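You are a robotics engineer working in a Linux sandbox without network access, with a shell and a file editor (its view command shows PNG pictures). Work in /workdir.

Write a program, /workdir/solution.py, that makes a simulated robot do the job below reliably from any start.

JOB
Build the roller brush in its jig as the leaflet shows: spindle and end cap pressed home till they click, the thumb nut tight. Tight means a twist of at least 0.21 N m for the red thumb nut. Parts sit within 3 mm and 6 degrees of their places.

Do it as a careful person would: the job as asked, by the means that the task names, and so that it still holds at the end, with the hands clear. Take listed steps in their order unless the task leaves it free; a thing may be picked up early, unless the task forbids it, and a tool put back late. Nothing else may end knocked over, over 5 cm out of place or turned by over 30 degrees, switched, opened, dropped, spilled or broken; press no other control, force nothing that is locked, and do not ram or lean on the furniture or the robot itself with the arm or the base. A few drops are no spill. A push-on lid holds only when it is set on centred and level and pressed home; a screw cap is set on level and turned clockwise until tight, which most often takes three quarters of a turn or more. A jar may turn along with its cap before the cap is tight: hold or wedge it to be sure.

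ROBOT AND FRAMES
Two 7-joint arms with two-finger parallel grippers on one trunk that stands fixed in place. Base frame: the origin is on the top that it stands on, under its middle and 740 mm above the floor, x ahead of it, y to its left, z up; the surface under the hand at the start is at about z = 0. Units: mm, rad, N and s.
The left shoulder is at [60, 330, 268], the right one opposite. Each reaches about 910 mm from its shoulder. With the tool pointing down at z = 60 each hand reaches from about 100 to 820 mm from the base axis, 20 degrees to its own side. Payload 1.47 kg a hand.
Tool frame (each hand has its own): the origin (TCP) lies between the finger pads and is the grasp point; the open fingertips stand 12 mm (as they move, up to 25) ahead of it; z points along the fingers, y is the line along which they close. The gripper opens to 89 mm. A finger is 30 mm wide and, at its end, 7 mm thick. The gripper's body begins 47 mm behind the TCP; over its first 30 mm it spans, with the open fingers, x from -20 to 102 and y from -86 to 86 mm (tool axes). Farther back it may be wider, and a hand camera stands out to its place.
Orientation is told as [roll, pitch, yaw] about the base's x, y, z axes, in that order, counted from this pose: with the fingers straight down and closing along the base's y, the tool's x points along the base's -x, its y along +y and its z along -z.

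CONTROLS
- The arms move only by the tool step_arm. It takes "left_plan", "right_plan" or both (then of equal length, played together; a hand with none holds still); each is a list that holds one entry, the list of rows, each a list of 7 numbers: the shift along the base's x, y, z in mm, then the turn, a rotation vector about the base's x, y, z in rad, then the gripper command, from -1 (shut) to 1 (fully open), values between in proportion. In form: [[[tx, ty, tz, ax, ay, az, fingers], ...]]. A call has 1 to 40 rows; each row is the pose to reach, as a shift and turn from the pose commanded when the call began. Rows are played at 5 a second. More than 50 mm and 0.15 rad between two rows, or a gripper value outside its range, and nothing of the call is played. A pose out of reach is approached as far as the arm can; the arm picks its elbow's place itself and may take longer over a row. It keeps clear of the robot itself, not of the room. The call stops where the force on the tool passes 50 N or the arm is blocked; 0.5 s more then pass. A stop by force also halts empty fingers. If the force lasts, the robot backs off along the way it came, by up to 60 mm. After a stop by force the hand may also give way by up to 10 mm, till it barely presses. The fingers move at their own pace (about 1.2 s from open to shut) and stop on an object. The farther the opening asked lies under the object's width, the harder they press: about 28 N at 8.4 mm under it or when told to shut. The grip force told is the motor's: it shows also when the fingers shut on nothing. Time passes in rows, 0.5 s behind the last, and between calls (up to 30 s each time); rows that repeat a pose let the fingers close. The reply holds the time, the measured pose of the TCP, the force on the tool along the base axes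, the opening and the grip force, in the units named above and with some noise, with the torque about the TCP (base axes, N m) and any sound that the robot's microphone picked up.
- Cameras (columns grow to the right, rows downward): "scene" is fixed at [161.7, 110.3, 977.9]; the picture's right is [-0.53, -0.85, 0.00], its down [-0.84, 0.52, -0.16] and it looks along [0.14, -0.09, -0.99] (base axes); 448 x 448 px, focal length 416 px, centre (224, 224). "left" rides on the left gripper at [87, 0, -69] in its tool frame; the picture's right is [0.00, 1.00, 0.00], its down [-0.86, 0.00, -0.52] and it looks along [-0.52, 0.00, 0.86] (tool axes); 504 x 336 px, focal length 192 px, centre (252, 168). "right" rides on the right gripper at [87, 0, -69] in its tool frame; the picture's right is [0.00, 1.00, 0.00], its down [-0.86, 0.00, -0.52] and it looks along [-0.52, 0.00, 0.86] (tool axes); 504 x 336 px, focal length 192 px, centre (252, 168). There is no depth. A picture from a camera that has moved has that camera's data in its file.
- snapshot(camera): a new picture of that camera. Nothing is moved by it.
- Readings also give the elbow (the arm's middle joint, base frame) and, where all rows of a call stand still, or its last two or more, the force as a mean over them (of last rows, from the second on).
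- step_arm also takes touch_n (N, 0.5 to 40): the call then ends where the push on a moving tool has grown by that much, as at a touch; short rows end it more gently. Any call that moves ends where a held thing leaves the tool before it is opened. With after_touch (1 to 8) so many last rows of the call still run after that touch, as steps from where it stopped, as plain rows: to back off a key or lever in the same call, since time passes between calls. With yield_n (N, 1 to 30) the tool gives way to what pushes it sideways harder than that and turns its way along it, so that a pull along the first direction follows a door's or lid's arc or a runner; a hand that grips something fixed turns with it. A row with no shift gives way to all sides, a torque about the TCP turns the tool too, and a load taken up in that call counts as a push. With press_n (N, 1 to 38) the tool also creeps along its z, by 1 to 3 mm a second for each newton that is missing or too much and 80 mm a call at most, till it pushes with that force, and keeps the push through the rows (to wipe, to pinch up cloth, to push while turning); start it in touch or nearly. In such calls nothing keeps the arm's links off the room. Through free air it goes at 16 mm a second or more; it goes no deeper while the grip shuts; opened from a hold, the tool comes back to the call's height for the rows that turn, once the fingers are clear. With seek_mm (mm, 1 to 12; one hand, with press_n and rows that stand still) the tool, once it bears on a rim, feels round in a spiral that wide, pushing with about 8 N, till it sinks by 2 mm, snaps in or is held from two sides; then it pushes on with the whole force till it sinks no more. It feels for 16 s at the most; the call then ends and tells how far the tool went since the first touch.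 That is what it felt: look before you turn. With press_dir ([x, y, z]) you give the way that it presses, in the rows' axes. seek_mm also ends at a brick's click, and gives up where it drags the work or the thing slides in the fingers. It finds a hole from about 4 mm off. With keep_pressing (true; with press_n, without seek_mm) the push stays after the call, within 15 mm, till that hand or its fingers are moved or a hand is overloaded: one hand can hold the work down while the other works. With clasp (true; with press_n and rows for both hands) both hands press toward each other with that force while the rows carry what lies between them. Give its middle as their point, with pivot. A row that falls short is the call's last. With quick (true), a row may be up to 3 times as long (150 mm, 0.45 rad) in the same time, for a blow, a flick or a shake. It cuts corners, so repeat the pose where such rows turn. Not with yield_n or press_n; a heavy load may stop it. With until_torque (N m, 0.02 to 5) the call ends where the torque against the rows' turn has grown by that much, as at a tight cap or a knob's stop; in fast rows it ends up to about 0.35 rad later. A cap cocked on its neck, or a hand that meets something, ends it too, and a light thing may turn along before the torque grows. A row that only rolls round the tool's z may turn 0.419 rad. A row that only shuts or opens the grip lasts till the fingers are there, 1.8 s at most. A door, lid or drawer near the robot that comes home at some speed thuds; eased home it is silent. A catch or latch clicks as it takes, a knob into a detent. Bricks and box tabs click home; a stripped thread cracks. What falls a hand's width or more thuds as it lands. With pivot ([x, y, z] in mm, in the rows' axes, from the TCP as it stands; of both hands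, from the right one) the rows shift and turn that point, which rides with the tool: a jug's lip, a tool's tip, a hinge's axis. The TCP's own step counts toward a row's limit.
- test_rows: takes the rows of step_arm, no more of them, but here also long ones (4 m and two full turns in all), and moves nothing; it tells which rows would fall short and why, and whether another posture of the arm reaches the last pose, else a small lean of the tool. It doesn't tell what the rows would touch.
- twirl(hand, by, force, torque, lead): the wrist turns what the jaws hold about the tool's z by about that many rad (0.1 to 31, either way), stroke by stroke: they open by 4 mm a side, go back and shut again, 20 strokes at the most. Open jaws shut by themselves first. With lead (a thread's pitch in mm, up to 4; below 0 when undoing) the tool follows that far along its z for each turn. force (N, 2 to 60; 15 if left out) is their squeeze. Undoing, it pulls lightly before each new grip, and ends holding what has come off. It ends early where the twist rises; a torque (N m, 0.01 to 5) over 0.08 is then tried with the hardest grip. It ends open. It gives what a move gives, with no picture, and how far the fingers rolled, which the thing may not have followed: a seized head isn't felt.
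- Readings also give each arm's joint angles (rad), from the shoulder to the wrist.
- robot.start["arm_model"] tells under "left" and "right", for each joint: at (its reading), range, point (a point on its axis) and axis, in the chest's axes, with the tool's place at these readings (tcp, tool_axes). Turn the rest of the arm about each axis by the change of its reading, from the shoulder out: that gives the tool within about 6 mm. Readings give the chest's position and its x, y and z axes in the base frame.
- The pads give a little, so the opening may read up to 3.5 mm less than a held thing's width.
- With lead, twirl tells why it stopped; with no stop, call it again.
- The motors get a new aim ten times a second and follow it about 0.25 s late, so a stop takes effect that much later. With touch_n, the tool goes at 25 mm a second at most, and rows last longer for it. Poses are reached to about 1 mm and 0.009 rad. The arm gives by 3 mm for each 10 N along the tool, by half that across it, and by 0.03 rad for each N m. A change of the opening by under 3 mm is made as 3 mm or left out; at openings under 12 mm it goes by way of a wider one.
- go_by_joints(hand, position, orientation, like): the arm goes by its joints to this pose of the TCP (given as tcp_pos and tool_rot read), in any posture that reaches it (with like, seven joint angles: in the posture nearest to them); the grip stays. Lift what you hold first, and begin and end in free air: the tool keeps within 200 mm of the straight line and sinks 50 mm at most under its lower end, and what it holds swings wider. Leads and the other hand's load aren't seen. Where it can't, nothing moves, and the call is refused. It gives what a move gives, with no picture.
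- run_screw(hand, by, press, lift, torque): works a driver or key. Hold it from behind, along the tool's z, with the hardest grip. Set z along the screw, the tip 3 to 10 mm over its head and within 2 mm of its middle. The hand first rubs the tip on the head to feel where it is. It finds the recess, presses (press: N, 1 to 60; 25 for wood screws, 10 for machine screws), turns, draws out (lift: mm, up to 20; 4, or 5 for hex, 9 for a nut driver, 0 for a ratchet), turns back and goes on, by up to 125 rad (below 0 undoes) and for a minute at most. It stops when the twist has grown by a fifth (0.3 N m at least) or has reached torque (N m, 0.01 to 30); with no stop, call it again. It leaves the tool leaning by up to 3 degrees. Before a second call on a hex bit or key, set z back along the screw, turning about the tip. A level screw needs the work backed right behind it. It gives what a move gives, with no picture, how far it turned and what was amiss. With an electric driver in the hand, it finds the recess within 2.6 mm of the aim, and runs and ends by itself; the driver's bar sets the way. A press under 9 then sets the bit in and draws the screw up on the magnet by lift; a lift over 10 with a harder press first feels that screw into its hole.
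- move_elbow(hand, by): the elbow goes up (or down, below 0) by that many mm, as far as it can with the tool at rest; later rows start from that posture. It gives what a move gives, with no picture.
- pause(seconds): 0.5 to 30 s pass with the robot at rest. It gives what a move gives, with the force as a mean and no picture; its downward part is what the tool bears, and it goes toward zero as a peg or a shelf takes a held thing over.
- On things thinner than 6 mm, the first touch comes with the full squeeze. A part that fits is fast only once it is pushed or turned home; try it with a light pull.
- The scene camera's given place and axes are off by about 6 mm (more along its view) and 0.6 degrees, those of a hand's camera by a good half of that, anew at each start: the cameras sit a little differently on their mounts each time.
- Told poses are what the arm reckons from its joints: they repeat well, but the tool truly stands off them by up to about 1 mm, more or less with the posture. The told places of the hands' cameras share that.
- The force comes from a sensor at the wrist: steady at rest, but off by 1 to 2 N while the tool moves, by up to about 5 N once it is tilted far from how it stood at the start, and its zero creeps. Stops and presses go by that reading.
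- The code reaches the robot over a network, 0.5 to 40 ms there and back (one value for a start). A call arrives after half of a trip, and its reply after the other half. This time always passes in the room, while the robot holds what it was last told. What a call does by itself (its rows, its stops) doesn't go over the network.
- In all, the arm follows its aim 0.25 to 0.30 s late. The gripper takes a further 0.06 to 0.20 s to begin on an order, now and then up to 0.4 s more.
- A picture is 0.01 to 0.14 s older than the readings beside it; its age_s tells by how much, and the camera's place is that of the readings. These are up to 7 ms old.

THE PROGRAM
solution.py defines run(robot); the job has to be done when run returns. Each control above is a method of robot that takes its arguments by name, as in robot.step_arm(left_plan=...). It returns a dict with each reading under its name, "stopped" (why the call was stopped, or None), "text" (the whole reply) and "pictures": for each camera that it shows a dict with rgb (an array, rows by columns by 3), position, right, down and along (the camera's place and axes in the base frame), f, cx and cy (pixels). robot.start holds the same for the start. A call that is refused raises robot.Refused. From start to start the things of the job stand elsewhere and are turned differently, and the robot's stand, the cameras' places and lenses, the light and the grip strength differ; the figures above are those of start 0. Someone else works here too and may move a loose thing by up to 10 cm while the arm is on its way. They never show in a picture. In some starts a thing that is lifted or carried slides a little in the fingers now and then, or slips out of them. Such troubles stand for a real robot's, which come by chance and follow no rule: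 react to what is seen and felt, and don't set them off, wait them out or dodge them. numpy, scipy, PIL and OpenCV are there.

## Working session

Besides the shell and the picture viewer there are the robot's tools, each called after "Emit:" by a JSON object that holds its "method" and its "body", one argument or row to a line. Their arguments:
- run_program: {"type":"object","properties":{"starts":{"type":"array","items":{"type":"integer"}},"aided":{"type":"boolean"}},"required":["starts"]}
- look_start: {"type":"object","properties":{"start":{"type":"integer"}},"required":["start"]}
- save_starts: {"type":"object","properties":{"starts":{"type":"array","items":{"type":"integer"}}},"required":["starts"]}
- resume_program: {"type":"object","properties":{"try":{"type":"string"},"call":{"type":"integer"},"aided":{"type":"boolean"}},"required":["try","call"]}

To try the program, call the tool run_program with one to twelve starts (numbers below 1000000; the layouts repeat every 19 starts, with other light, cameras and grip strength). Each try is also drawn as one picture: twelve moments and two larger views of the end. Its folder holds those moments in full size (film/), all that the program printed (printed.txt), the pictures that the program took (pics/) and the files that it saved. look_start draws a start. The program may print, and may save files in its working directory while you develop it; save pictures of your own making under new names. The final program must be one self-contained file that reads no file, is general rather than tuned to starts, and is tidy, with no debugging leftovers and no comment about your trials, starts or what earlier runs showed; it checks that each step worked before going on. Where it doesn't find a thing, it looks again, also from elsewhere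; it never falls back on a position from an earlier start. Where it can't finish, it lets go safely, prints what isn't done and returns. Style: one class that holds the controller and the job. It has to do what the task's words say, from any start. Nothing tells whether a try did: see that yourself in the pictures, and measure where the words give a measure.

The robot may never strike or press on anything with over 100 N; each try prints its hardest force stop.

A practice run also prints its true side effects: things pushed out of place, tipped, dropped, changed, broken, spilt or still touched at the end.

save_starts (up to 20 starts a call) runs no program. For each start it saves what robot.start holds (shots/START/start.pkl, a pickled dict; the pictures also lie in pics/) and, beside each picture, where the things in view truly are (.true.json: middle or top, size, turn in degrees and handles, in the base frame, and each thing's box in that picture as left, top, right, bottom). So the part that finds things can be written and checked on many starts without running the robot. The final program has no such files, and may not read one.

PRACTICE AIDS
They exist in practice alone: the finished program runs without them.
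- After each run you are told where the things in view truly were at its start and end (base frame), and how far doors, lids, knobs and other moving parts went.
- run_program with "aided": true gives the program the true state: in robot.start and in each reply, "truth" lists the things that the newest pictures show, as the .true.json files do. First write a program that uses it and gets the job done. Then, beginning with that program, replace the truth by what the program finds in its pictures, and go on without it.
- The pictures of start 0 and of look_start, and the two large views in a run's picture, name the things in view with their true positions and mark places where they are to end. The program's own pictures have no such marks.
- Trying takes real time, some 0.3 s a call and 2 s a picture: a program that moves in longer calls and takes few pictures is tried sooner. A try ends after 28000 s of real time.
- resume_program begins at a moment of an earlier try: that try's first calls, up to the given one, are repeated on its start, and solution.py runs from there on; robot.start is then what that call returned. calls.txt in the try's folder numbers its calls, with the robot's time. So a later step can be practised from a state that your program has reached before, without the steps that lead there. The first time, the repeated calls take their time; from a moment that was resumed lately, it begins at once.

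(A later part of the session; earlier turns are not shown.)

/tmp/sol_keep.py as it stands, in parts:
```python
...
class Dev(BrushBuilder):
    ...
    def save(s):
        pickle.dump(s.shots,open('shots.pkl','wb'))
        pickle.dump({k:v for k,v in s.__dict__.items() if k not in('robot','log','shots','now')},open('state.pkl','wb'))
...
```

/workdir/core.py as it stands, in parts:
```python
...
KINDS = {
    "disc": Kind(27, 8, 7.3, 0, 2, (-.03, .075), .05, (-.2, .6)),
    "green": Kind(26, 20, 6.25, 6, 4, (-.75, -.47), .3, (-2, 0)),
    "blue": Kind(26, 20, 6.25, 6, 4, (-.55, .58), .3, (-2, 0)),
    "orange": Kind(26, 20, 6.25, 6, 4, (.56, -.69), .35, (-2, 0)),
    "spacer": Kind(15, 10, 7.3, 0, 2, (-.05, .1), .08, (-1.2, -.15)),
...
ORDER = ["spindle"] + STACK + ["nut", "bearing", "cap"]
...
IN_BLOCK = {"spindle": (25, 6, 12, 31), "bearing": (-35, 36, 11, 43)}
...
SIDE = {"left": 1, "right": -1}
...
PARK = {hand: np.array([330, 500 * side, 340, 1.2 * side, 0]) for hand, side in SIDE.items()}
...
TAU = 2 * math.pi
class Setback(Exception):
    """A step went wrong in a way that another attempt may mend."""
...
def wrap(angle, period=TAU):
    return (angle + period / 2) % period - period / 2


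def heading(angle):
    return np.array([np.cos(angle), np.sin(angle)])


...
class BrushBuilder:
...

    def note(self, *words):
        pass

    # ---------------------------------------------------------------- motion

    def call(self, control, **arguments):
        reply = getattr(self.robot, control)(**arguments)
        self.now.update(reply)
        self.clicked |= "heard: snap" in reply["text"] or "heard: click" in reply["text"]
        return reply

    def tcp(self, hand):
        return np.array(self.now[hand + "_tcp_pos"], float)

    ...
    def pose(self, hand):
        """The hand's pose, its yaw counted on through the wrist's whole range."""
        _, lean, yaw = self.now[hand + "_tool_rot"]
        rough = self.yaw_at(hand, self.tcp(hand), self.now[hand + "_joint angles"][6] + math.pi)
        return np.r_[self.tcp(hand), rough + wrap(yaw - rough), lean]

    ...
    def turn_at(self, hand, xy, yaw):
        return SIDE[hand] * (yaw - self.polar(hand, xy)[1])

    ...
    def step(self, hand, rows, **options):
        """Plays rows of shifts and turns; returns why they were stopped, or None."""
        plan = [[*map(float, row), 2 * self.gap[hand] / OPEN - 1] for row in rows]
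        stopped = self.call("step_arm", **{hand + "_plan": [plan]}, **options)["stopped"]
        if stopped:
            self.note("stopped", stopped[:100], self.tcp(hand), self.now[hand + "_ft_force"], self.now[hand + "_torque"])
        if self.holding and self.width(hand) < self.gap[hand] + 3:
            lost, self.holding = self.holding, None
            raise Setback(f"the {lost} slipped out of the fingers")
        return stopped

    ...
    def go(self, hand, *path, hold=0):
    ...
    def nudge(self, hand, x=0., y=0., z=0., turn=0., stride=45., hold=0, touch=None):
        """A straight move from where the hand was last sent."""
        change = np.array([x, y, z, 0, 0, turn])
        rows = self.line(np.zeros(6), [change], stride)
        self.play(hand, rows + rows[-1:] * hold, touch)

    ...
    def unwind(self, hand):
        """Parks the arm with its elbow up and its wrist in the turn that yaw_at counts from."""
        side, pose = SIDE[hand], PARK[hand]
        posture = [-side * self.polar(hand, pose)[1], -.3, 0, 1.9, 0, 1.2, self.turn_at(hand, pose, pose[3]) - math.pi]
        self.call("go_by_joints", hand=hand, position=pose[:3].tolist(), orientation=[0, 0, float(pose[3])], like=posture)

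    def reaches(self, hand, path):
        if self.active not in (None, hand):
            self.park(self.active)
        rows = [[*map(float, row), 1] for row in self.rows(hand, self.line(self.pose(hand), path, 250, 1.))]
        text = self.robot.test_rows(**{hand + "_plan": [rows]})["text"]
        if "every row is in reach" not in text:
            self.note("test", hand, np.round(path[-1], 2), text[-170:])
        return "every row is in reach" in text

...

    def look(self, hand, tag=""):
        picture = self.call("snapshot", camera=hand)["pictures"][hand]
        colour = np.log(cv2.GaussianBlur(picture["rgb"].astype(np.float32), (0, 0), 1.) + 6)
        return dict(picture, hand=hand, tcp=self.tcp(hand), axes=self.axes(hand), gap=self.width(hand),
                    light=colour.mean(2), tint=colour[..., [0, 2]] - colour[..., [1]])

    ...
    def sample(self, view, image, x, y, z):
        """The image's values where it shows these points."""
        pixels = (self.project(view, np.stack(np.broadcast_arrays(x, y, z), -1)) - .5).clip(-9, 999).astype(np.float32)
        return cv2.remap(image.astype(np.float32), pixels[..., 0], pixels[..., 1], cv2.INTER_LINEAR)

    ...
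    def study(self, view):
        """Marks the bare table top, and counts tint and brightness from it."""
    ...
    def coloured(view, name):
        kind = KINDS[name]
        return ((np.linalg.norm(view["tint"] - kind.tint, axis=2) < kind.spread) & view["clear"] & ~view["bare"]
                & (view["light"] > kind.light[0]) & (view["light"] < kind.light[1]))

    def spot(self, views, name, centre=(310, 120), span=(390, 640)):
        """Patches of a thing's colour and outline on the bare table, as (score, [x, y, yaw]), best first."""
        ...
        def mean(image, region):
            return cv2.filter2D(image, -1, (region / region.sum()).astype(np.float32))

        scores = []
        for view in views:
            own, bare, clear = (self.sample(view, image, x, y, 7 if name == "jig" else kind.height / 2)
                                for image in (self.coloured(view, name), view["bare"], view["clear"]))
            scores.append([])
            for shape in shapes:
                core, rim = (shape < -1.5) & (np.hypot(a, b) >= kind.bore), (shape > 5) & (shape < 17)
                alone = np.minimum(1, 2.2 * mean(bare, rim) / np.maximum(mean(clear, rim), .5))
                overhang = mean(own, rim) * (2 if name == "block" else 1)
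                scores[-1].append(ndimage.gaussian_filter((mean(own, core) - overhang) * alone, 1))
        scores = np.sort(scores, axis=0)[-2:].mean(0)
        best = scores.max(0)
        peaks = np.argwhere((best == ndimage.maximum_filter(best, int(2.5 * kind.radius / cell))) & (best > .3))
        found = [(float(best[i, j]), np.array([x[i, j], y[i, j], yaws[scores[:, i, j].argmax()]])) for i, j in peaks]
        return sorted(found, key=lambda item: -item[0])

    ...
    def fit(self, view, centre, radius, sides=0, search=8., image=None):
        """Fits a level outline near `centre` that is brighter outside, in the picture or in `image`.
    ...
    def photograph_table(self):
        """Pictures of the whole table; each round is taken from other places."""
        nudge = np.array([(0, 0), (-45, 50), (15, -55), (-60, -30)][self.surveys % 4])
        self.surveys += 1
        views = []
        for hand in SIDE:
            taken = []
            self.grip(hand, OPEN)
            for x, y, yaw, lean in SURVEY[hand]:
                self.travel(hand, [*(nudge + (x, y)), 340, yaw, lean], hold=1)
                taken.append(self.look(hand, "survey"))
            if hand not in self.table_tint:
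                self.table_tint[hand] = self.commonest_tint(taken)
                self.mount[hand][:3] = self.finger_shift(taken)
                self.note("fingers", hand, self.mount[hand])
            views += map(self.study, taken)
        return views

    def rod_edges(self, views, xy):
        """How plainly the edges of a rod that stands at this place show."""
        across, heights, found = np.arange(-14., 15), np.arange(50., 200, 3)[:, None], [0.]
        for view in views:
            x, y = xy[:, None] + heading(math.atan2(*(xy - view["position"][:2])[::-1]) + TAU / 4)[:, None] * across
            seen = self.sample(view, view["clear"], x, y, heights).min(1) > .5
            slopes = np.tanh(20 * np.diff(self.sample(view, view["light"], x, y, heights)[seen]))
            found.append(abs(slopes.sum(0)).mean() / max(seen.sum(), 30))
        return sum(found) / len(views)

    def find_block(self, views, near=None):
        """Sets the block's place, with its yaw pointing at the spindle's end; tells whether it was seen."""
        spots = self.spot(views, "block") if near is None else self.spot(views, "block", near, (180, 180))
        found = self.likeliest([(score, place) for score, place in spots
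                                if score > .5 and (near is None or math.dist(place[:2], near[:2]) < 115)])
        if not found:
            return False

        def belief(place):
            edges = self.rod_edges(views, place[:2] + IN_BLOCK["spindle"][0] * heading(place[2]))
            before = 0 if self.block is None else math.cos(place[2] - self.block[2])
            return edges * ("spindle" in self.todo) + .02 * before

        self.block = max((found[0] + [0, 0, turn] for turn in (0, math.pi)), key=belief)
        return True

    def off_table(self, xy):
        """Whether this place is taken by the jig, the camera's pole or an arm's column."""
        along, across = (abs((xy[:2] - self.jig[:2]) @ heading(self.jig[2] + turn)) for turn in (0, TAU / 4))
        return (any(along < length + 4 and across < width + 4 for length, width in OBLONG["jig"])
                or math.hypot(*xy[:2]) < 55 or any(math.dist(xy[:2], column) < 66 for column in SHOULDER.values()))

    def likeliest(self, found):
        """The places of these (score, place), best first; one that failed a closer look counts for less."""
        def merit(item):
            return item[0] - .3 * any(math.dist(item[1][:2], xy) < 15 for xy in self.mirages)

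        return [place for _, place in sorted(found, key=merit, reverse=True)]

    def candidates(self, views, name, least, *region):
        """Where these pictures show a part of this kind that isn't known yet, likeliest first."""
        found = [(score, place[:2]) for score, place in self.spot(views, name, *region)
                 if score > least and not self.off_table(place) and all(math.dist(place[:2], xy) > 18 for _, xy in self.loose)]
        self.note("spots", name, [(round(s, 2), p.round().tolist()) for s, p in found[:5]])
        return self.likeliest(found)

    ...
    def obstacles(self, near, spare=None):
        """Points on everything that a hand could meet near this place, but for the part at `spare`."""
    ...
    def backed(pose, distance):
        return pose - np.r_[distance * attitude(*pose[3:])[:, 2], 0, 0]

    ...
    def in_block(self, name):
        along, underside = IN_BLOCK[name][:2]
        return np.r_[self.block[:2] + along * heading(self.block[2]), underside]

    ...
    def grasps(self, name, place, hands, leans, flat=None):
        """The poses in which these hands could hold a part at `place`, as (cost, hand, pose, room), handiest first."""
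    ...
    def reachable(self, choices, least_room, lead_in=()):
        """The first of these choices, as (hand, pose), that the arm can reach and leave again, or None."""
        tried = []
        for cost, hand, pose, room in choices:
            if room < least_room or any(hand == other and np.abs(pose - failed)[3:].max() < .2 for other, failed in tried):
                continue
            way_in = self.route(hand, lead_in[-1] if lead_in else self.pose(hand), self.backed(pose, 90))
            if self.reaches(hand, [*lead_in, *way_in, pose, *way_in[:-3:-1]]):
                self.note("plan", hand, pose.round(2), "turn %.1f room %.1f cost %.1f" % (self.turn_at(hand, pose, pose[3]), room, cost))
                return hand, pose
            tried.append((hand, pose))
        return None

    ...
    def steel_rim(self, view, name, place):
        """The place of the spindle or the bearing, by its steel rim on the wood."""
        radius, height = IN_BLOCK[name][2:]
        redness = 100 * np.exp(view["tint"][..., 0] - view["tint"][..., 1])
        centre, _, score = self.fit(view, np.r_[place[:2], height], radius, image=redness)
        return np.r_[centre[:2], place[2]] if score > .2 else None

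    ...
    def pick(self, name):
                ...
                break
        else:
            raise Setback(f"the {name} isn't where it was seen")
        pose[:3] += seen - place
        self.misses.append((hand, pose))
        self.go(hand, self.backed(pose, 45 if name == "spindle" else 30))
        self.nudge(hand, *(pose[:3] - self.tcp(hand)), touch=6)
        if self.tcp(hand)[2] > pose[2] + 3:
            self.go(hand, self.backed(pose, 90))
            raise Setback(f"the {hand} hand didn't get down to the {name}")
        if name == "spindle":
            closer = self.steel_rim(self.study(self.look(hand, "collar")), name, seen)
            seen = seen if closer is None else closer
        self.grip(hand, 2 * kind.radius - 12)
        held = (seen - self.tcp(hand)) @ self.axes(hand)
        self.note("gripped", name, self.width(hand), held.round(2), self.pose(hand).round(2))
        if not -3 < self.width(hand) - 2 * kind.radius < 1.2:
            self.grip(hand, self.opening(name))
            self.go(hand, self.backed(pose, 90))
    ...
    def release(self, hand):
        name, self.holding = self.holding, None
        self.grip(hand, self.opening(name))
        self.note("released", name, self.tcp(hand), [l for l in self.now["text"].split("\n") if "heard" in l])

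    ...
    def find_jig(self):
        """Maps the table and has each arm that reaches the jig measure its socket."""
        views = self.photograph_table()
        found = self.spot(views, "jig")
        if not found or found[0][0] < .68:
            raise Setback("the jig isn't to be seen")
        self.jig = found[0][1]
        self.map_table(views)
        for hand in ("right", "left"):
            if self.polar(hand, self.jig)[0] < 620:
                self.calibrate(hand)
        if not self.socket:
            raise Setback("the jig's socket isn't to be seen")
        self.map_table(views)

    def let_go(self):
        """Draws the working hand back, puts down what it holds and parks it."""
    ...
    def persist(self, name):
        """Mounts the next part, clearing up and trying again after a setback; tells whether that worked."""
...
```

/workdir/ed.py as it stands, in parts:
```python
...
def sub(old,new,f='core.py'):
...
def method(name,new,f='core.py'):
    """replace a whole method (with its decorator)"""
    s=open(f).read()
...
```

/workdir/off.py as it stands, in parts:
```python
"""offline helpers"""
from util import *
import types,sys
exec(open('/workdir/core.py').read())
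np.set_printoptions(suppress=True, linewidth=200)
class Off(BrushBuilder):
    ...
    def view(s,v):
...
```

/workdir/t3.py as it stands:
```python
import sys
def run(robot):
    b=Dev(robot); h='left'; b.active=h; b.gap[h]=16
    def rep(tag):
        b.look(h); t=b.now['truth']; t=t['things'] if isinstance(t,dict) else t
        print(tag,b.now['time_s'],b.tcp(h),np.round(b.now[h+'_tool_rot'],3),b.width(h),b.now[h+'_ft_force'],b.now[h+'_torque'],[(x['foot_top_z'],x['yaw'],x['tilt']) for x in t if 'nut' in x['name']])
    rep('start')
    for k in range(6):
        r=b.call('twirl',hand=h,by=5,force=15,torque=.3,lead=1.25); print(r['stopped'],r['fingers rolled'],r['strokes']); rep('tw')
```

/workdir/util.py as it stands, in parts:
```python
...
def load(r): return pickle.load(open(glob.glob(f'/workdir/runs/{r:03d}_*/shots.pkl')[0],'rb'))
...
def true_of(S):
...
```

```bash
cd /workdir; cat ed.py; cat > e1.py <<'E'
from ed import *
sub('''                alone = np.minimum(1, 2.2 * mean(bare, rim) / np.maximum(mean(clear, rim), .5))
                overhang = mean(own, rim) * (2 if name == "block" else 1)
                scores[-1].append(ndimage.gaussian_filter((mean(own, core) - overhang) * alone, 1))
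''','''                if name == "block":  # wood is told by its size alone, as other things may stand close by
                    score = (mean(own, core) - 3 * mean(own, rim)) * mean(clear, rim)
                else:
                    alone = np.minimum(1, 2.2 * mean(bare, rim) / np.maximum(mean(clear, rim), .5))
                    score = (mean(own, core) - mean(own, rim)) * alone
                scores[-1].append(ndimage.gaussian_filter(score, 1))
''')
E
python3 e1.py; cat > h27.py <<'E'
from off import *
import os,sys
from multiprocessing import Pool
def contrast(b,views,place):
    xy=place[:2]+IN_BLOCK['bearing'][0]*heading(place[2]); ring=heading(np.linspace(0,TAU,24))
    out=0
    for v in views:
        w=b.sample(v,b.coloured(v,'block'),*(xy[:,None,None]+ring[:,None]*[[7],[18]]),38).mean(1)
        out+=w[1]-w[0]
    return out
def one(d):
    st=pickle.load(open(d+'/state.pkl','rb')); S=pickle.load(open(d+'/shots.pkl','rb'))
    b=Off(True); b.mount=st['mount']; b.table_tint=st['table_tint']; b.jig=st['jig']
    out=[]
    T=true_of([s for s in S if s['tag']=='survey'][:8])
    sp=[t for t in T if t['name']=='brush spindle'][0]['centre']; be=[t for t in T if t['name']=='ball bearing'][0]['centre']
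    sp,be=np.array(sp[:2]),np.array(be[:2]); c=sp+(be-sp)*25/60; yaw=math.atan2(*(sp-be)[::-1])
    for s in S:
        if s['tag'] in('sight spindle','sight bearing'):
            v=b.study(b.view(s)); f=b.spot([v],'block',c,(180,180))
            t=[(sc,p) for sc,p in f if math.dist(p[:2],c)<25]; w=[sc for sc,p in f if 25<=math.dist(p[:2],c)<150]
            if not t: out.append((d[5:],s['tag'],0,w[0] if w else 0,99,99,0,0)); continue
            p=t[0][1].copy(); p[2]+=np.pi*(math.cos(p[2]-yaw)<0)
            name=s['tag'][6:]; b.block=p
            out.append((d[5:],s['tag'],t[0][0],w[0] if w else 0,math.dist(b.in_block(name)[:2],sp if name=='spindle' else be),np.degrees(abs(wrap(p[2]-yaw))),contrast(b,[v],p),contrast(b,[v],p+[0,0,np.pi])))
    return out
if __name__=='__main__':
    ds=[d for d in sorted(glob.glob('runs/02[12]_start*')+glob.glob('runs/03[35]_start*')) if os.path.exists(d+'/state.pkl')]
    with Pool(2) as p: R=sum(p.map(one,ds),[])
    for tag in('sight spindle','sight bearing'):
        Q=[r for r in R if r[1]==tag]; a=np.array([r[2:] for r in Q])
        print(tag,len(Q),'\n',np.percentile(a,[0,5,50,95,100],axis=0).round(2))
        for r in Q:
            if r[2]<.5 or r[3]>r[2]-.1 or r[4]>7 or (tag=='sight bearing' and r[6]-r[7]<.2): print(r[0],np.round(r[2:],2))
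E
time python3 h27.py
```

```text
import re
def sub(old,new,f='core.py'):
    s=open(f).read(); assert s.count(old)==1,(s.count(old),old[:60]); open(f,'w').write(s.replace(old,new))
def method(name,new,f='core.py'):
    """replace a whole method (with its decorator)"""
    s=open(f).read()
    m=re.search(r'(    @staticmethod\n)?    def %s\(.*?(?=\n    (?:def |@|# -----)|\n\n\S|\Z)'%name,s,re.S); assert m,name
    open(f,'w').write(s[:m.start()]+new.strip('\n')+'\n'+s[m.end():])
sight spindle 157 
 [[ 0.31  0.    0.    0.    0.19 -0.2 ]
 [ 0.59  0.    0.    0.    0.81 -0.06]
 [ 0.69  0.    2.75  2.86  1.    0.15]
 [ 0.78  0.06  5.11  3.66  1.    0.45]
 [ 0.81  0.48  6.49  7.59  1.    0.89]]
035_start73 [0.31 0.   3.63 3.66 0.19 0.18]
035_start73 [0.53 0.43 1.61 3.66 1.   0.2 ]
sight bearing 66 
 [[ 0.    0.    0.    0.   -0.01 -0.58]
 [ 0.39  0.    2.49  0.    0.   -0.45]
 [ 0.62  0.    4.34  2.43  0.86 -0.25]
 [ 0.8   0.    7.82  4.49  1.    0.06]
 [ 0.8   0.   99.   99.    1.    0.55]]
021_start10 [ 0  0 99 99  0  0]
021_start10 [ 0.62  0.    2.49  2.43  0.03 -0.08]
021_start10 [ 0.69  0.    2.49  2.43 -0.01 -0.05]
021_start10 [ 0.69  0.    2.49  2.43  0.   -0.08]
021_start10 [ 0.69  0.    2.49  2.43  0.   -0.07]
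021_start10 [ 0.7   0.    2.49  2.43  0.   -0.08]
021_start10 [ 0.7   0.    2.49  2.43  0.01 -0.08]
022_start34 [0.55 0.   4.07 0.56 0.72 0.55]
022_start35 [ 0.42  0.    5.35  3.66  1.   -0.26]
022_start37 [ 0.38  0.    4.    0.    1.   -0.43]
033_start74 [ 0.64  0.    7.    2.86  0.86 -0.29]
035_start73 [0.43 0.   6.13 3.66 0.99 0.07]
035_start73 [ 0.39  0.    7.82  3.66  0.68 -0.25]
035_start73 [ 0.42  0.    5.35  3.66  0.98 -0.28]
035_start73 [ 0.41  0.    5.35  3.66  1.   -0.28]
035_start73 [ 0.46  0.    5.35  3.66  1.   -0.26]
035_start73 [ 0.39  0.    7.82  3.66  0.69 -0.25]
035_start73 [ 0.39  0.    7.82  3.66  0.61 -0.26]
035_start73 [ 0.39  0.    7.82  3.66  0.7  -0.25]
035_start73 [ 0.4   0.    7.82  3.66  0.77 -0.26]
035_start75 [ 0.4   0.    0.    0.    1.   -0.45]
real	0m11.151s
user	0m17.292s
sys	0m2.332s
```

```bash
cd /workdir; cat > e2.py <<'E'
from ed import *
method('find_block','''
    def gap_in_wood(self, views, xy):
        """How plainly something of the bearing's size shows on the wood at this place."""
        rings = xy[:, None, None] + heading(np.linspace(0, TAU, 24))[:, None] * [[7], [18]]
        wood = sum(self.sample(view, self.coloured(view, "block"), *rings, 38).mean(1) for view in views)
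        return wood[1] - wood[0]

    def find_block(self, views, near=None):
        """Sets the block's place, with its yaw pointing at the spindle's end; tells whether it was seen."""
        spots = self.spot(views, "block") if near is None else self.spot(views, "block", near, (180, 180))
        found = self.likeliest([spot for spot in spots if near is None or math.dist(spot[1][:2], near[:2]) < 115], 45)
        if not found:
            return False
        name, shows = ("spindle", self.rod_edges) if "spindle" in self.todo else ("bearing", self.gap_in_wood)
        self.block = max((found[0] + [0, 0, turn] for turn in (0, math.pi)),
                         key=lambda place: shows(views, place[:2] + IN_BLOCK[name][0] * heading(place[2])))
        return True
''')
sub('''    def likeliest(self, found):''','''    def likeliest(self, found, within=15):''')
sub('''any(math.dist(item[1][:2], xy) < 15 for xy in self.mirages)''','''any(math.dist(item[1][:2], xy) < within for xy in self.mirages)''')
sub('''        centre, _, score = self.fit(view, np.r_[place[:2], height], radius, image=redness)''','''        centre, _, score = self.fit(view, np.r_[place[:2], height], radius, search=11, image=redness)''')
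E
python3 e2.py; cat > h28.py <<'E'
from off import *
import os,sys
from multiprocessing import Pool
def one(d):
    st=pickle.load(open(d+'/state.pkl','rb')); S=pickle.load(open(d+'/shots.pkl','rb'))
    b=Off(True); b.mount=st['mount']; b.table_tint=st['table_tint']; b.jig=st['jig']
    out=[]
    SV=[s for s in S if s['tag']=='survey']
    T=true_of(SV[:8])
    sp=[t for t in T if t['name']=='brush spindle'][0]['centre']; be=[t for t in T if t['name']=='ball bearing'][0]['centre']
    sp,be=np.array(sp[:2]),np.array(be[:2]); c=sp+(be-sp)*25/60; yaw=math.atan2(*(sp-be)[::-1])
    tsp=min([s['time'] for s in S if s['tag'].startswith('held')]+[1e9])
    def rec(tag,V,name,near):
        b.todo=list(ORDER[0 if name=='spindle' else 1:]); b.block=None
        if not b.find_block(V,near): out.append((d[5:],tag,99,99,0,0)); return
        f=b.rod_edges if name=='spindle' else b.gap_in_wood
        p=np.r_[b.block[:2],b.block[2]]; m=[f(V,p[:2]+IN_BLOCK[name][0]*heading(p[2]+t)) for t in(0,np.pi)]
        tr=sp if name=='spindle' else be
        e=math.dist(b.in_block(name)[:2],tr); e2=0
        if near is not None:
            r=b.steel_rim(V[0],name,b.in_block(name)); e2=99 if r is None else math.dist(r[:2],tr)
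        out.append((d[5:],tag,e,e2,*m))
    for i in range(0,min(len(SV)-7,24),8):
        name='spindle' if SV[i]['time']<tsp else 'bearing'
        rec('survey '+name,[b.study(b.view(s)) for s in SV[i:i+8]],name,None)
    for s in S:
        if s['tag'] in('sight spindle','sight bearing'): rec(s['tag'],[b.study(b.view(s))],s['tag'][6:],c)
    return out
if __name__=='__main__':
    ds=[d for d in sorted(glob.glob('runs/02[12]_start*')+glob.glob('runs/03[35]_start*')) if os.path.exists(d+'/state.pkl')]
    with Pool(2) as p: R=sum(p.map(one,ds),[])
    for tag in('survey spindle','survey bearing','sight spindle','sight bearing'):
        Q=[r for r in R if r[1]==tag]; a=np.array([r[2:] for r in Q])
        print(tag,len(Q),'\n',np.percentile(a,[0,5,50,95,100],axis=0).round(2))
        for r in Q:
            if r[2]>10 or r[3]>2.5 or r[4]<1.3*r[5]: print(r[0],np.round(r[2:],2))
E
time python3 h28.py
```

```text
survey spindle 62 
 [[ 0.    0.    0.04  0.02]
 [ 0.74  0.    0.05  0.04]
 [ 2.    0.    0.12  0.07]
 [ 5.94  0.    0.15  0.1 ]
 [48.    0.    0.17  0.12]]
021_start10 [2.32 0.   0.04 0.03]
021_start17 [2.   0.   0.05 0.04]
021_start2 [2.24 0.   0.1  0.09]
021_start8 [4.39 0.   0.09 0.08]
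021_start9 [2.   0.   0.14 0.12]
022_start36 [48.    0.    0.04  0.02]
022_start36 [48.    0.    0.05  0.04]
033_start59 [2.24 0.   0.1  0.09]
035_start57 [1.75 0.   0.11 0.08]
035_start65 [0.71 0.   0.1  0.08]
survey bearing 24 
 [[ 0.    0.    0.05 -0.85]
 [ 0.15  0.    0.08 -0.73]
 [ 3.43  0.    3.9  -0.01]
 [70.03  0.    4.88  0.65]
 [71.05  0.    5.47  0.73]]
021_start10 [71.05  0.    0.05 -0.13]
022_start23 [68.01  0.    0.25 -0.45]
022_start24 [70.03  0.    0.05 -0.01]
022_start24 [70.03  0.    0.54  0.03]
sight spindle 157 
 [[ 0.    0.19  0.07  0.  ]
 [ 0.    0.31  0.11  0.04]
 [ 4.    1.09  0.22  0.09]
 [50.08 60.4   0.34  0.14]
 [50.08 62.15  0.45  0.2 ]]
021_start10 [5.08 0.84 0.15 0.15]
021_start10 [5.08 0.95 0.16 0.14]
021_start4 [1.25 1.26 0.14 0.12]
021_start4 [1.25 1.35 0.13 0.11]
021_start4 [50.02 62.    0.12  0.11]
021_start4 [50.02 62.11  0.1   0.1 ]
021_start4 [1.25 1.27 0.1  0.09]
021_start4 [50.02 62.12  0.12  0.11]
021_start4 [50.02 62.15  0.13  0.11]
022_start29 [1.08 1.83 0.18 0.18]
022_start36 [50.08 61.77  0.07  0.05]
022_start36 [46.08 58.81  0.13  0.09]
022_start36 [50.08 60.16  0.12  0.08]
022_start36 [50.08 59.94  0.13  0.08]
022_start36 [50.08 60.4   0.13  0.08]
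022_start36 [50.08 60.13  0.11  0.08]
022_start36 [50.08 60.43  0.12  0.08]
022_start36 [50.08 60.35  0.1   0.08]
022_start36 [50.08 60.62  0.11  0.08]
022_start36 [50.08 60.4   0.11  0.09]
033_start62 [0.   0.9  0.19 0.16]
035_start65 [3.33 1.62 0.1  0.08]
035_start67 [1.08 0.65 0.2  0.17]
sight bearing 66 
 [[ 0.    0.24 -0.01 -0.58]
 [ 2.49  0.46  0.   -0.45]
 [ 4.34  1.18  0.86 -0.25]
 [ 7.82 99.    1.    0.06]
 [99.   99.    1.    0.55]]
021_start10 [99 99  0  0]
021_start10 [ 2.49 99.    0.03 -0.08]
021_start10 [ 4.23 99.    0.   -0.25]
021_start10 [ 4.67 99.    0.   -0.23]
021_start10 [ 2.49 99.   -0.01 -0.05]
021_start10 [ 4.67 99.    0.   -0.25]
021_start10 [ 4.23 99.    0.   -0.25]
021_start10 [ 2.49 99.    0.   -0.08]
021_start10 [ 4.67 99.    0.   -0.25]
021_start10 [ 4.23 99.    0.   -0.26]
021_start10 [ 4.23 99.    0.   -0.29]
021_start10 [ 2.49 99.    0.   -0.07]
021_start10 [ 4.67 99.    0.   -0.25]
021_start10 [ 4.67 99.    0.   -0.25]
021_start10 [ 2.49 99.    0.   -0.08]
021_start10 [ 4.67 99.    0.   -0.25]
021_start10 [ 4.67 99.    0.   -0.25]
021_start10 [ 4.67 99.    0.   -0.24]
021_start10 [ 4.67 99.    0.   -0.26]
021_start10 [ 4.23 99.    0.   -0.27]
021_start10 [ 4.67 99.    0.   -0.24]
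021_start10 [ 2.49 99.    0.01 -0.08]
021_start10 [ 4.67 99.    0.   -0.25]
021_start10 [ 4.23 99.    0.   -0.26]
021_start10 [ 4.67 99.    0.   -0.25]
real	1m42.154s
user	3m5.425s
sys	0m5.003s
```

```bash
cd /workdir; cat > h29.py <<'E'
from off import *
import os,sys
from multiprocessing import Pool
def gap(b,views,xy,z):
    rings = xy[:, None, None] + heading(np.linspace(0, TAU, 24))[:, None] * [[7], [18]]
    wood = sum(b.sample(view, b.coloured(view, "block"), *rings, z).mean(1) for view in views)
    return wood[1] - wood[0]
def one(d):
    st=pickle.load(open(d+'/state.pkl','rb')); S=pickle.load(open(d+'/shots.pkl','rb'))
    b=Off(True); b.mount=st['mount']; b.table_tint=st['table_tint']; b.jig=st['jig']
    out=[]
    SV=[s for s in S if s['tag']=='survey']
    T=true_of(SV[:8])
    sp=[t for t in T if t['name']=='brush spindle'][0]['centre']; be=[t for t in T if t['name']=='ball bearing'][0]['centre']
    sp,be=np.array(sp[:2]),np.array(be[:2]); c=sp+(be-sp)*25/60; yaw=math.atan2(*(sp-be)[::-1])
    tsp=min([s['time'] for s in S if s['tag'] in('collar',) or s['tag'].startswith('held')]+[1e9])
    def rec(tag,V,near):
        if not b.find_block(V,near): return
        p=b.block.copy(); p[2]+=np.pi*(math.cos(p[2]-yaw)<0); r=[]
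        for t in(0,np.pi):
            h=heading(p[2]+t)
            r.append([gap(b,V,p[:2]-35*h,38),gap(b,V,p[:2]+25*h,30),b.rod_edges(V,p[:2]+25*h)])
        out.append((d[5:],tag,*r[0],*r[1]))
    for i in range(0,min(len(SV)-7,32),8):
        if SV[i]['time']<tsp: rec('survey',[b.study(b.view(s)) for s in SV[i:i+8]],None)
    for s in S:
        if s['tag']=='sight spindle' and s['time']<tsp: rec('sight',[b.study(b.view(s))],c)
    return out
if __name__=='__main__':
    ds=[d for d in sorted(glob.glob('runs/02[12]_start*')+glob.glob('runs/03[35]_start*')) if os.path.exists(d+'/state.pkl')]
    with Pool(2) as p: R=sum(p.map(one,ds),[])
    for tag in('survey','sight'):
        Q=[r for r in R if r[1]==tag]; a=np.array([r[2:] for r in Q]); m=a[:,:3]-a[:,3:]
        print(tag,len(Q),'\n',np.percentile(np.c_[m,m[:,0]+m[:,1]],[0,5,50,95,100],axis=0).round(2))
        for i in np.argsort(m[:,0]+m[:,1])[:5]: print(Q[i][0],a[i].round(2))
E
time python3 h29.py
```

```text
survey 64 
 [[ 0.5  -0.11  0.    0.39]
 [ 1.7   0.84  0.01  2.97]
 [ 2.74  1.98  0.04  4.96]
 [ 3.84  3.68  0.08  6.62]
 [ 5.38  3.88  0.09  7.49]]
035_start73 [3.   2.73 0.13 2.5  2.84 0.08]
021_start11 [3.07 3.36 0.13 1.76 2.3  0.08]
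035_start69 [3.78 2.6  0.1  1.28 2.48 0.06]
022_start36 [3.88 3.23 0.1  1.44 2.73 0.06]
035_start73 [3.12 3.4  0.14 1.34 1.98 0.05]
sight 147 
 [[-0.3   0.23 -0.02  0.08]
 [ 0.49  0.48  0.02  1.05]
 [ 0.84  0.64  0.13  1.45]
 [ 1.05  0.8   0.26  1.82]
 [ 1.11  0.99  0.37  1.9 ]]
035_start73 [0.59 0.73 0.27 0.89 0.35 0.18]
035_start73 [0.68 0.88 0.44 0.5  0.4  0.07]
035_start75 [1.   0.87 0.45 0.52 0.63 0.11]
021_start1 [1.   0.73 0.16 0.54 0.37 0.1 ]
035_start57 [1.   0.73 0.21 0.51 0.38 0.08]
real	1m17.918s
user	2m18.122s
sys	0m3.082s
```

```bash
cd /workdir; cat > e3.py <<'E'
from ed import *
import re
s=open('core.py').read()
a=s.index('    def rod_edges('); b=s.index('    def gap_in_wood(')
open('core.py','w').write(s[:a]+s[b:])
method('gap_in_wood','''
    def gaps_in_wood(self, views, block):
        """How plainly the steel parts that are left show on the wood, if the block stands like this."""
        rings, total = heading(np.linspace(0, TAU, 24))[:, None] * [[7], [18]], 0
        for view, name in itertools.product(views, IN_BLOCK.keys() & self.todo):
            along, _, _, height = IN_BLOCK[name]
            x, y = (block[:2] + along * heading(block[2]))[:, None, None] + rings
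            inside, around = self.sample(view, self.coloured(view, "block"), x, y, height - 3).mean(1)
            total += around - inside
        return total
''')
method('find_block','''
    def find_block(self, views, near=None):
        """Sets the block's place, with its yaw pointing at the spindle's end; tells whether it was seen."""
        spots = self.spot(views, "block") if near is None else self.spot(views, "block", near, (180, 180))
        found = self.likeliest([spot for spot in spots if near is None or math.dist(spot[1][:2], near[:2]) < 115], 45)
        if found:
            self.block = max(found[0], found[0] + [0, 0, math.pi], key=lambda block: self.gaps_in_wood(views, block))
        return bool(found)
''')
E
python3 e3.py; python3 - <<'E'
s=open('/workdir/h28.py').read()
s=s.replace("        f=b.rod_edges if name=='spindle' else b.gap_in_wood\n","")
s=s.replace("m=[f(V,p[:2]+IN_BLOCK[name][0]*heading(p[2]+t)) for t in(0,np.pi)]","m=[b.gaps_in_wood(V,p+[0,0,t]) for t in(0,np.pi)]")
s=s.replace("if s['tag'].startswith('held')]","if s['tag']=='collar' or s['tag'].startswith('held')]")
s=s.replace("if s['tag'] in('sight spindle','sight bearing'):","if s['tag']=='sight bearing' or (s['tag']=='sight spindle' and s['time']<tsp):")
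s=s.replace("if os.path.exists(d+'/state.pkl')","if os.path.exists(d+'/state.pkl') and '021_start10' not in d")
open('/workdir/h28.py','w').write(s)
E
time python3 h28.py
```

```text
survey spindle 58 
 [[ 0.    0.    5.28 -0.13]
 [ 0.6   0.    6.11  1.18]
 [ 2.    0.    7.23  2.7 ]
 [ 4.51  0.    9.86  4.29]
 [ 6.63  0.   11.35  5.04]]
035_start73 [4.74 0.   5.28 5.04]
survey bearing 25 
 [[ 0.    0.   -0.06 -0.87]
 [ 0.2   0.    0.26 -0.65]
 [ 3.57  0.    3.89 -0.12]
 [69.62  0.    4.96  0.47]
 [70.03  0.    5.88  0.56]]
022_start23 [68.01  0.    0.22 -0.53]
022_start24 [70.03  0.   -0.06 -0.11]
022_start24 [70.03  0.    0.41 -0.18]
sight spindle 143 
 [[ 0.    0.19  1.02 -0.03]
 [ 0.    0.31  1.59  0.04]
 [ 2.75  1.07  1.84  0.37]
 [ 4.85  1.82  1.91  0.75]
 [55.26 64.53  1.93  1.15]]
035_start73 [55.26 64.53  1.15  1.15]
sight bearing 41 
 [[ 0.    0.24  0.41 -0.58]
 [ 2.49  0.37  0.46 -0.49]
 [ 4.34  0.84  0.97 -0.28]
 [ 7.82  1.65  1.    0.05]
 [ 7.82  2.13  1.    0.54]]
real	1m47.850s
user	3m12.330s
sys	0m4.990s
```

```bash
cd /workdir; cat > e4.py <<'E'
from ed import *
sub('''        if stopped:
            self.note("stopped",''','''        stopped and self.note("stopped",''')
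sub('''        if "every row is in reach" not in text:
            self.note("test",''','''        "every row is in reach" not in text and self.note("test",''')
sub('''            self.go(hand, self.backed(pose, 90))
            raise Setback(f"the fingers didn't close on the {name}")''','''            self.go(hand, self.backed(pose, 90))
            self.mirages.append(seen[:2])
            raise Setback(f"the fingers didn't close on the {name}")''')
sub('''        for cost, hand, pose, room in choices:
            if room < least_room''','''        for _, hand, pose, room in choices:
            if room < least_room''')
sub('''"turn %.1f room %.1f cost %.1f" % (self.turn_at(hand, pose, pose[3]), room, cost))''','''"turn %.1f room %.1f cost %.1f" % (self.turn_at(hand, pose, pose[3]), room, _))''')
sub('''        """Maps the table and has each arm that reaches the jig measure its socket."""
''','''        """Maps the table and has each arm that reaches the jig measure its socket."""
        for hand in SIDE:
            self.nudge(hand, z=PARK[hand][2] - self.tcp(hand)[2])
        for hand in SIDE:
            self.unwind(hand)
''')
method('build','''
    def withdraw(self):
        """Takes the hands clear; a part for which no other place is found is set down under the hand."""
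        for attempt in range(3):
            try:
                if attempt == 2 and self.holding:
                    self.nudge(self.active, z=-self.tcp(self.active)[2], touch=4)
                    self.release(self.active)
                return self.let_go()
            except (Setback, self.robot.Refused) as setback:
                print(f"Setback: {setback}.")

    def build(self):
        while self.todo and self.persist(self.todo[0]):
            name = self.todo.pop(0)
            self.stack_top += KINDS[name].height * (name != "spindle")
            self.fitter = None
        self.withdraw()
        print(f"Not done. Still to be fitted: {', '.join(self.todo)}." if self.todo else "The brush is built.")
''')
E
python3 e4.py; cat > mk.py <<'E'
"""core.py -> final.py (no notes, no tags)"""
import re,ast
s=open('/workdir/core.py').read()
s=s.replace('''    def note(self, *words):
        pass

''','')
s=re.sub(r'(?m)^ +(?:.* and )?self\.note\(.*\n','',s)
s=s.replace('def look(self, hand, tag=""):','def look(self, hand):')
s=re.sub(r'self\.look\(hand, "[a-z ]+"(?: \+ [a-z.]+)?\)','self.look(hand)',s)
s=s.rstrip('\n')+'''


def run(robot):
    BrushBuilder(robot).build()
'''
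assert 'note' not in s and 'look(hand,' not in s
ast.parse(s)
open('/workdir/final.py','w').write(s)
print(len(s.split('\n')),'lines; longest',max(map(len,s.split('\n'))))
E
python3 mk.py; cat > r2.py <<'E'
def run(robot):
    b=Dev(robot)
    try: b.build()
    finally: b.save()
E
cat > lint.py <<'E'
import ast,sys,re
src=open('/workdir/final.py').read(); t=ast.parse(src)
for f in ast.walk(t):
    if isinstance(f,ast.FunctionDef):
        st={n.id for n in ast.walk(f) if isinstance(n,ast.Name) and isinstance(n.ctx,ast.Store)}|{a.arg for a in f.args.args}
        ld={n.id for n in ast.walk(f) if isinstance(n,ast.Name) and isinstance(n.ctx,ast.Load)}
        u=st-ld-{'_','self'}
        if u: print('unused in',f.name,u)
        if f.name not in('run','__init__') and len(re.findall(r'\b%s\b'%f.name,src))<2: print('never called',f.name)
for n in t.body:
    if isinstance(n,ast.Assign):
        for x in ast.walk(n.targets[0]):
            if isinstance(x,ast.Name) and len(re.findall(r'\b%s\b'%x.id,src))<2: print('unused const',x.id)
for a in set(re.findall(r'self\.(\w+)(?:,| =)',src)):
    if len(re.findall(r'self\.%s\b'%a,src))<2: print('attr',a)
print([i+1 for i,l in enumerate(src.split('\n')) if len(l)>120])
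E
python3 lint.py
```

```text
1054 lines; longest 130
unused in calibrate {'flat'}
[221, 272, 463, 477, 524, 565, 568, 627, 683, 742, 750, 814]
```

```bash
cd /workdir; for n in 221 272 463 477 524 565 568 627 683 742 750 814; do sed -n "${n}p" final.py; done; grep -n "centre, flat, score" core.py
```

```text
        self.call("go_by_joints", hand=hand, position=pose[:3].tolist(), orientation=[0, 0, float(pose[3])], like=posture)
        return view["position"] + view["axes"] @ mount[:3], np.array([view["right"], view["down"], view["along"]]) @ turn.T
                 if score > least and not self.off_table(place) and all(math.dist(place[:2], xy) > 18 for _, xy in self.loose)]
        for name in ["green", "blue", "orange", "nut", "disc", "cap", "spacer"] + ["bearing"] * (self.todo[0] == "bearing"):
            flats = [self.fit(view, socket, jig.bore, 6, search=2)[1] for view, _, height in sights if height == nearest]
        boxes = [(-15, 15, inner - 7, inner + 11, 25), (-17, 17, inner, inner + 27, -18), (-22, 22, -9, inner + 46, -43),
        room = min(np.max([x0 - x, x - x1, y0 - y, y - y1, z - front], axis=0).min(initial=99) for x0, x1, y0, y1, front in boxes)
            if room < least_room or any(hand == other and np.abs(pose - failed)[3:].max() < .2 for other, failed in tried):
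        xy = next((xy for xy in self.candidates([view], name, least, place, (60, 60)) if math.dist(xy, place[:2]) < 15), None)
            if takers and np.linalg.norm(self.obstacles(spot)[:, :2] - spot[:2], axis=1).min() > KINDS[name].radius + 18:
            choices = [choice for choice in self.grasps(self.holding, spot, [hand], (lean,)) if abs(choice[2][3] - away[3]) < 2.6]
            inner, outer = (self.sample(view, image, place[0] + r * c, place[1] + r * s, place[2] + height - drops[:, None])
530:                centre, flat, score = self.fit(view, socket, jig.bore, 6, search=14 if len(sights) < 3 else 8)
```

```bash
cd /workdir; cat > e5.py <<'E'
from ed import *
sub('centre, flat, score = self.fit(view, socket','centre, _, score = self.fit(view, socket')
sub('''        self.call("go_by_joints", hand=hand, position=pose[:3].tolist(), orientation=[0, 0, float(pose[3])], like=posture)''',
'''        self.call("go_by_joints", hand=hand, position=pose[:3].tolist(), orientation=[0, 0, float(pose[3])],
                  like=posture)''')
sub('''        return view["position"] + view["axes"] @ mount[:3], np.array([view["right"], view["down"], view["along"]]) @ turn.T''',
'''        axes = np.array([view["right"], view["down"], view["along"]])
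        return view["position"] + view["axes"] @ mount[:3], axes @ turn.T''')
sub('''                 if score > least and not self.off_table(place) and all(math.dist(place[:2], xy) > 18 for _, xy in self.loose)]''',
'''                 if score > least and not self.off_table(place)
                 and all(math.dist(place[:2], xy) > 18 for _, xy in self.loose)]''')
sub('''        for name in ["green", "blue", "orange", "nut", "disc", "cap", "spacer"] + ["bearing"] * (self.todo[0] == "bearing"):''',
'''        names = ["green", "blue", "orange", "nut", "disc", "cap", "spacer"]
        for name in names + ["bearing"] * (self.todo[0] == "bearing"):''')
sub('''            flats = [self.fit(view, socket, jig.bore, 6, search=2)[1] for view, _, height in sights if height == nearest]''',
'''            flats = [self.fit(view, socket, jig.bore, 6, search=2)[1]
                     for view, _, height in sights if height == nearest]''')
sub('''        boxes = [(-15, 15, inner - 7, inner + 11, 25), (-17, 17, inner, inner + 27, -18), (-22, 22, -9, inner + 46, -43),
                 (-28, 28, -9, 59, -43), (-42, 42, -9, 59, -76), (-64, 0, -9, 34, -76),
''','''        boxes = [(-15, 15, inner - 7, inner + 11, 25), (-17, 17, inner, inner + 27, -18),
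                 (-22, 22, -9, inner + 46, -43), (-28, 28, -9, 59, -43), (-42, 42, -9, 59, -76), (-64, 0, -9, 34, -76),
''')
sub('''.min(initial=99) for x0, x1, y0, y1, front in boxes)''','''.min(initial=99)
                   for x0, x1, y0, y1, front in boxes)''')
sub('''            if room < least_room or any(hand == other and np.abs(pose - failed)[3:].max() < .2 for other, failed in tried):
''','''            alike = (hand == other and np.abs(pose - failed)[3:].max() < .2 for other, failed in tried)
            if room < least_room or any(alike):
''')
sub('''        xy = next((xy for xy in self.candidates([view], name, least, place, (60, 60)) if math.dist(xy, place[:2]) < 15), None)''',
'''        near = self.candidates([view], name, least, place, (60, 60))
        xy = next((xy for xy in near if math.dist(xy, place[:2]) < 15), None)''')
sub('''            if takers and np.linalg.norm(self.obstacles(spot)[:, :2] - spot[:2], axis=1).min() > KINDS[name].radius + 18:
''','''            if takers and np.linalg.norm((self.obstacles(spot) - spot)[:, :2], axis=1).min() > KINDS[name].radius + 18:
''')
sub('''            choices = [choice for choice in self.grasps(self.holding, spot, [hand], (lean,)) if abs(choice[2][3] - away[3]) < 2.6]
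            plan = self.reachable(choices, 6, [away])''','''            choices = self.grasps(self.holding, spot, [hand], (lean,))
            plan = self.reachable([choice for choice in choices if abs(choice[2][3] - away[3]) < 2.6], 6, [away])''')
sub('''            inner, outer = (self.sample(view, image, place[0] + r * c, place[1] + r * s, place[2] + height - drops[:, None])
''','''            z = place[2] + height - drops[:, None]
            inner, outer = (self.sample(view, image, place[0] + r * c, place[1] + r * s, z)
''')
E
python3 e5.py; python3 mk.py; python3 lint.py; cp core.py old/core_036.py; cp final.py solution.py
```

```text
1063 lines; longest 120
[]
```

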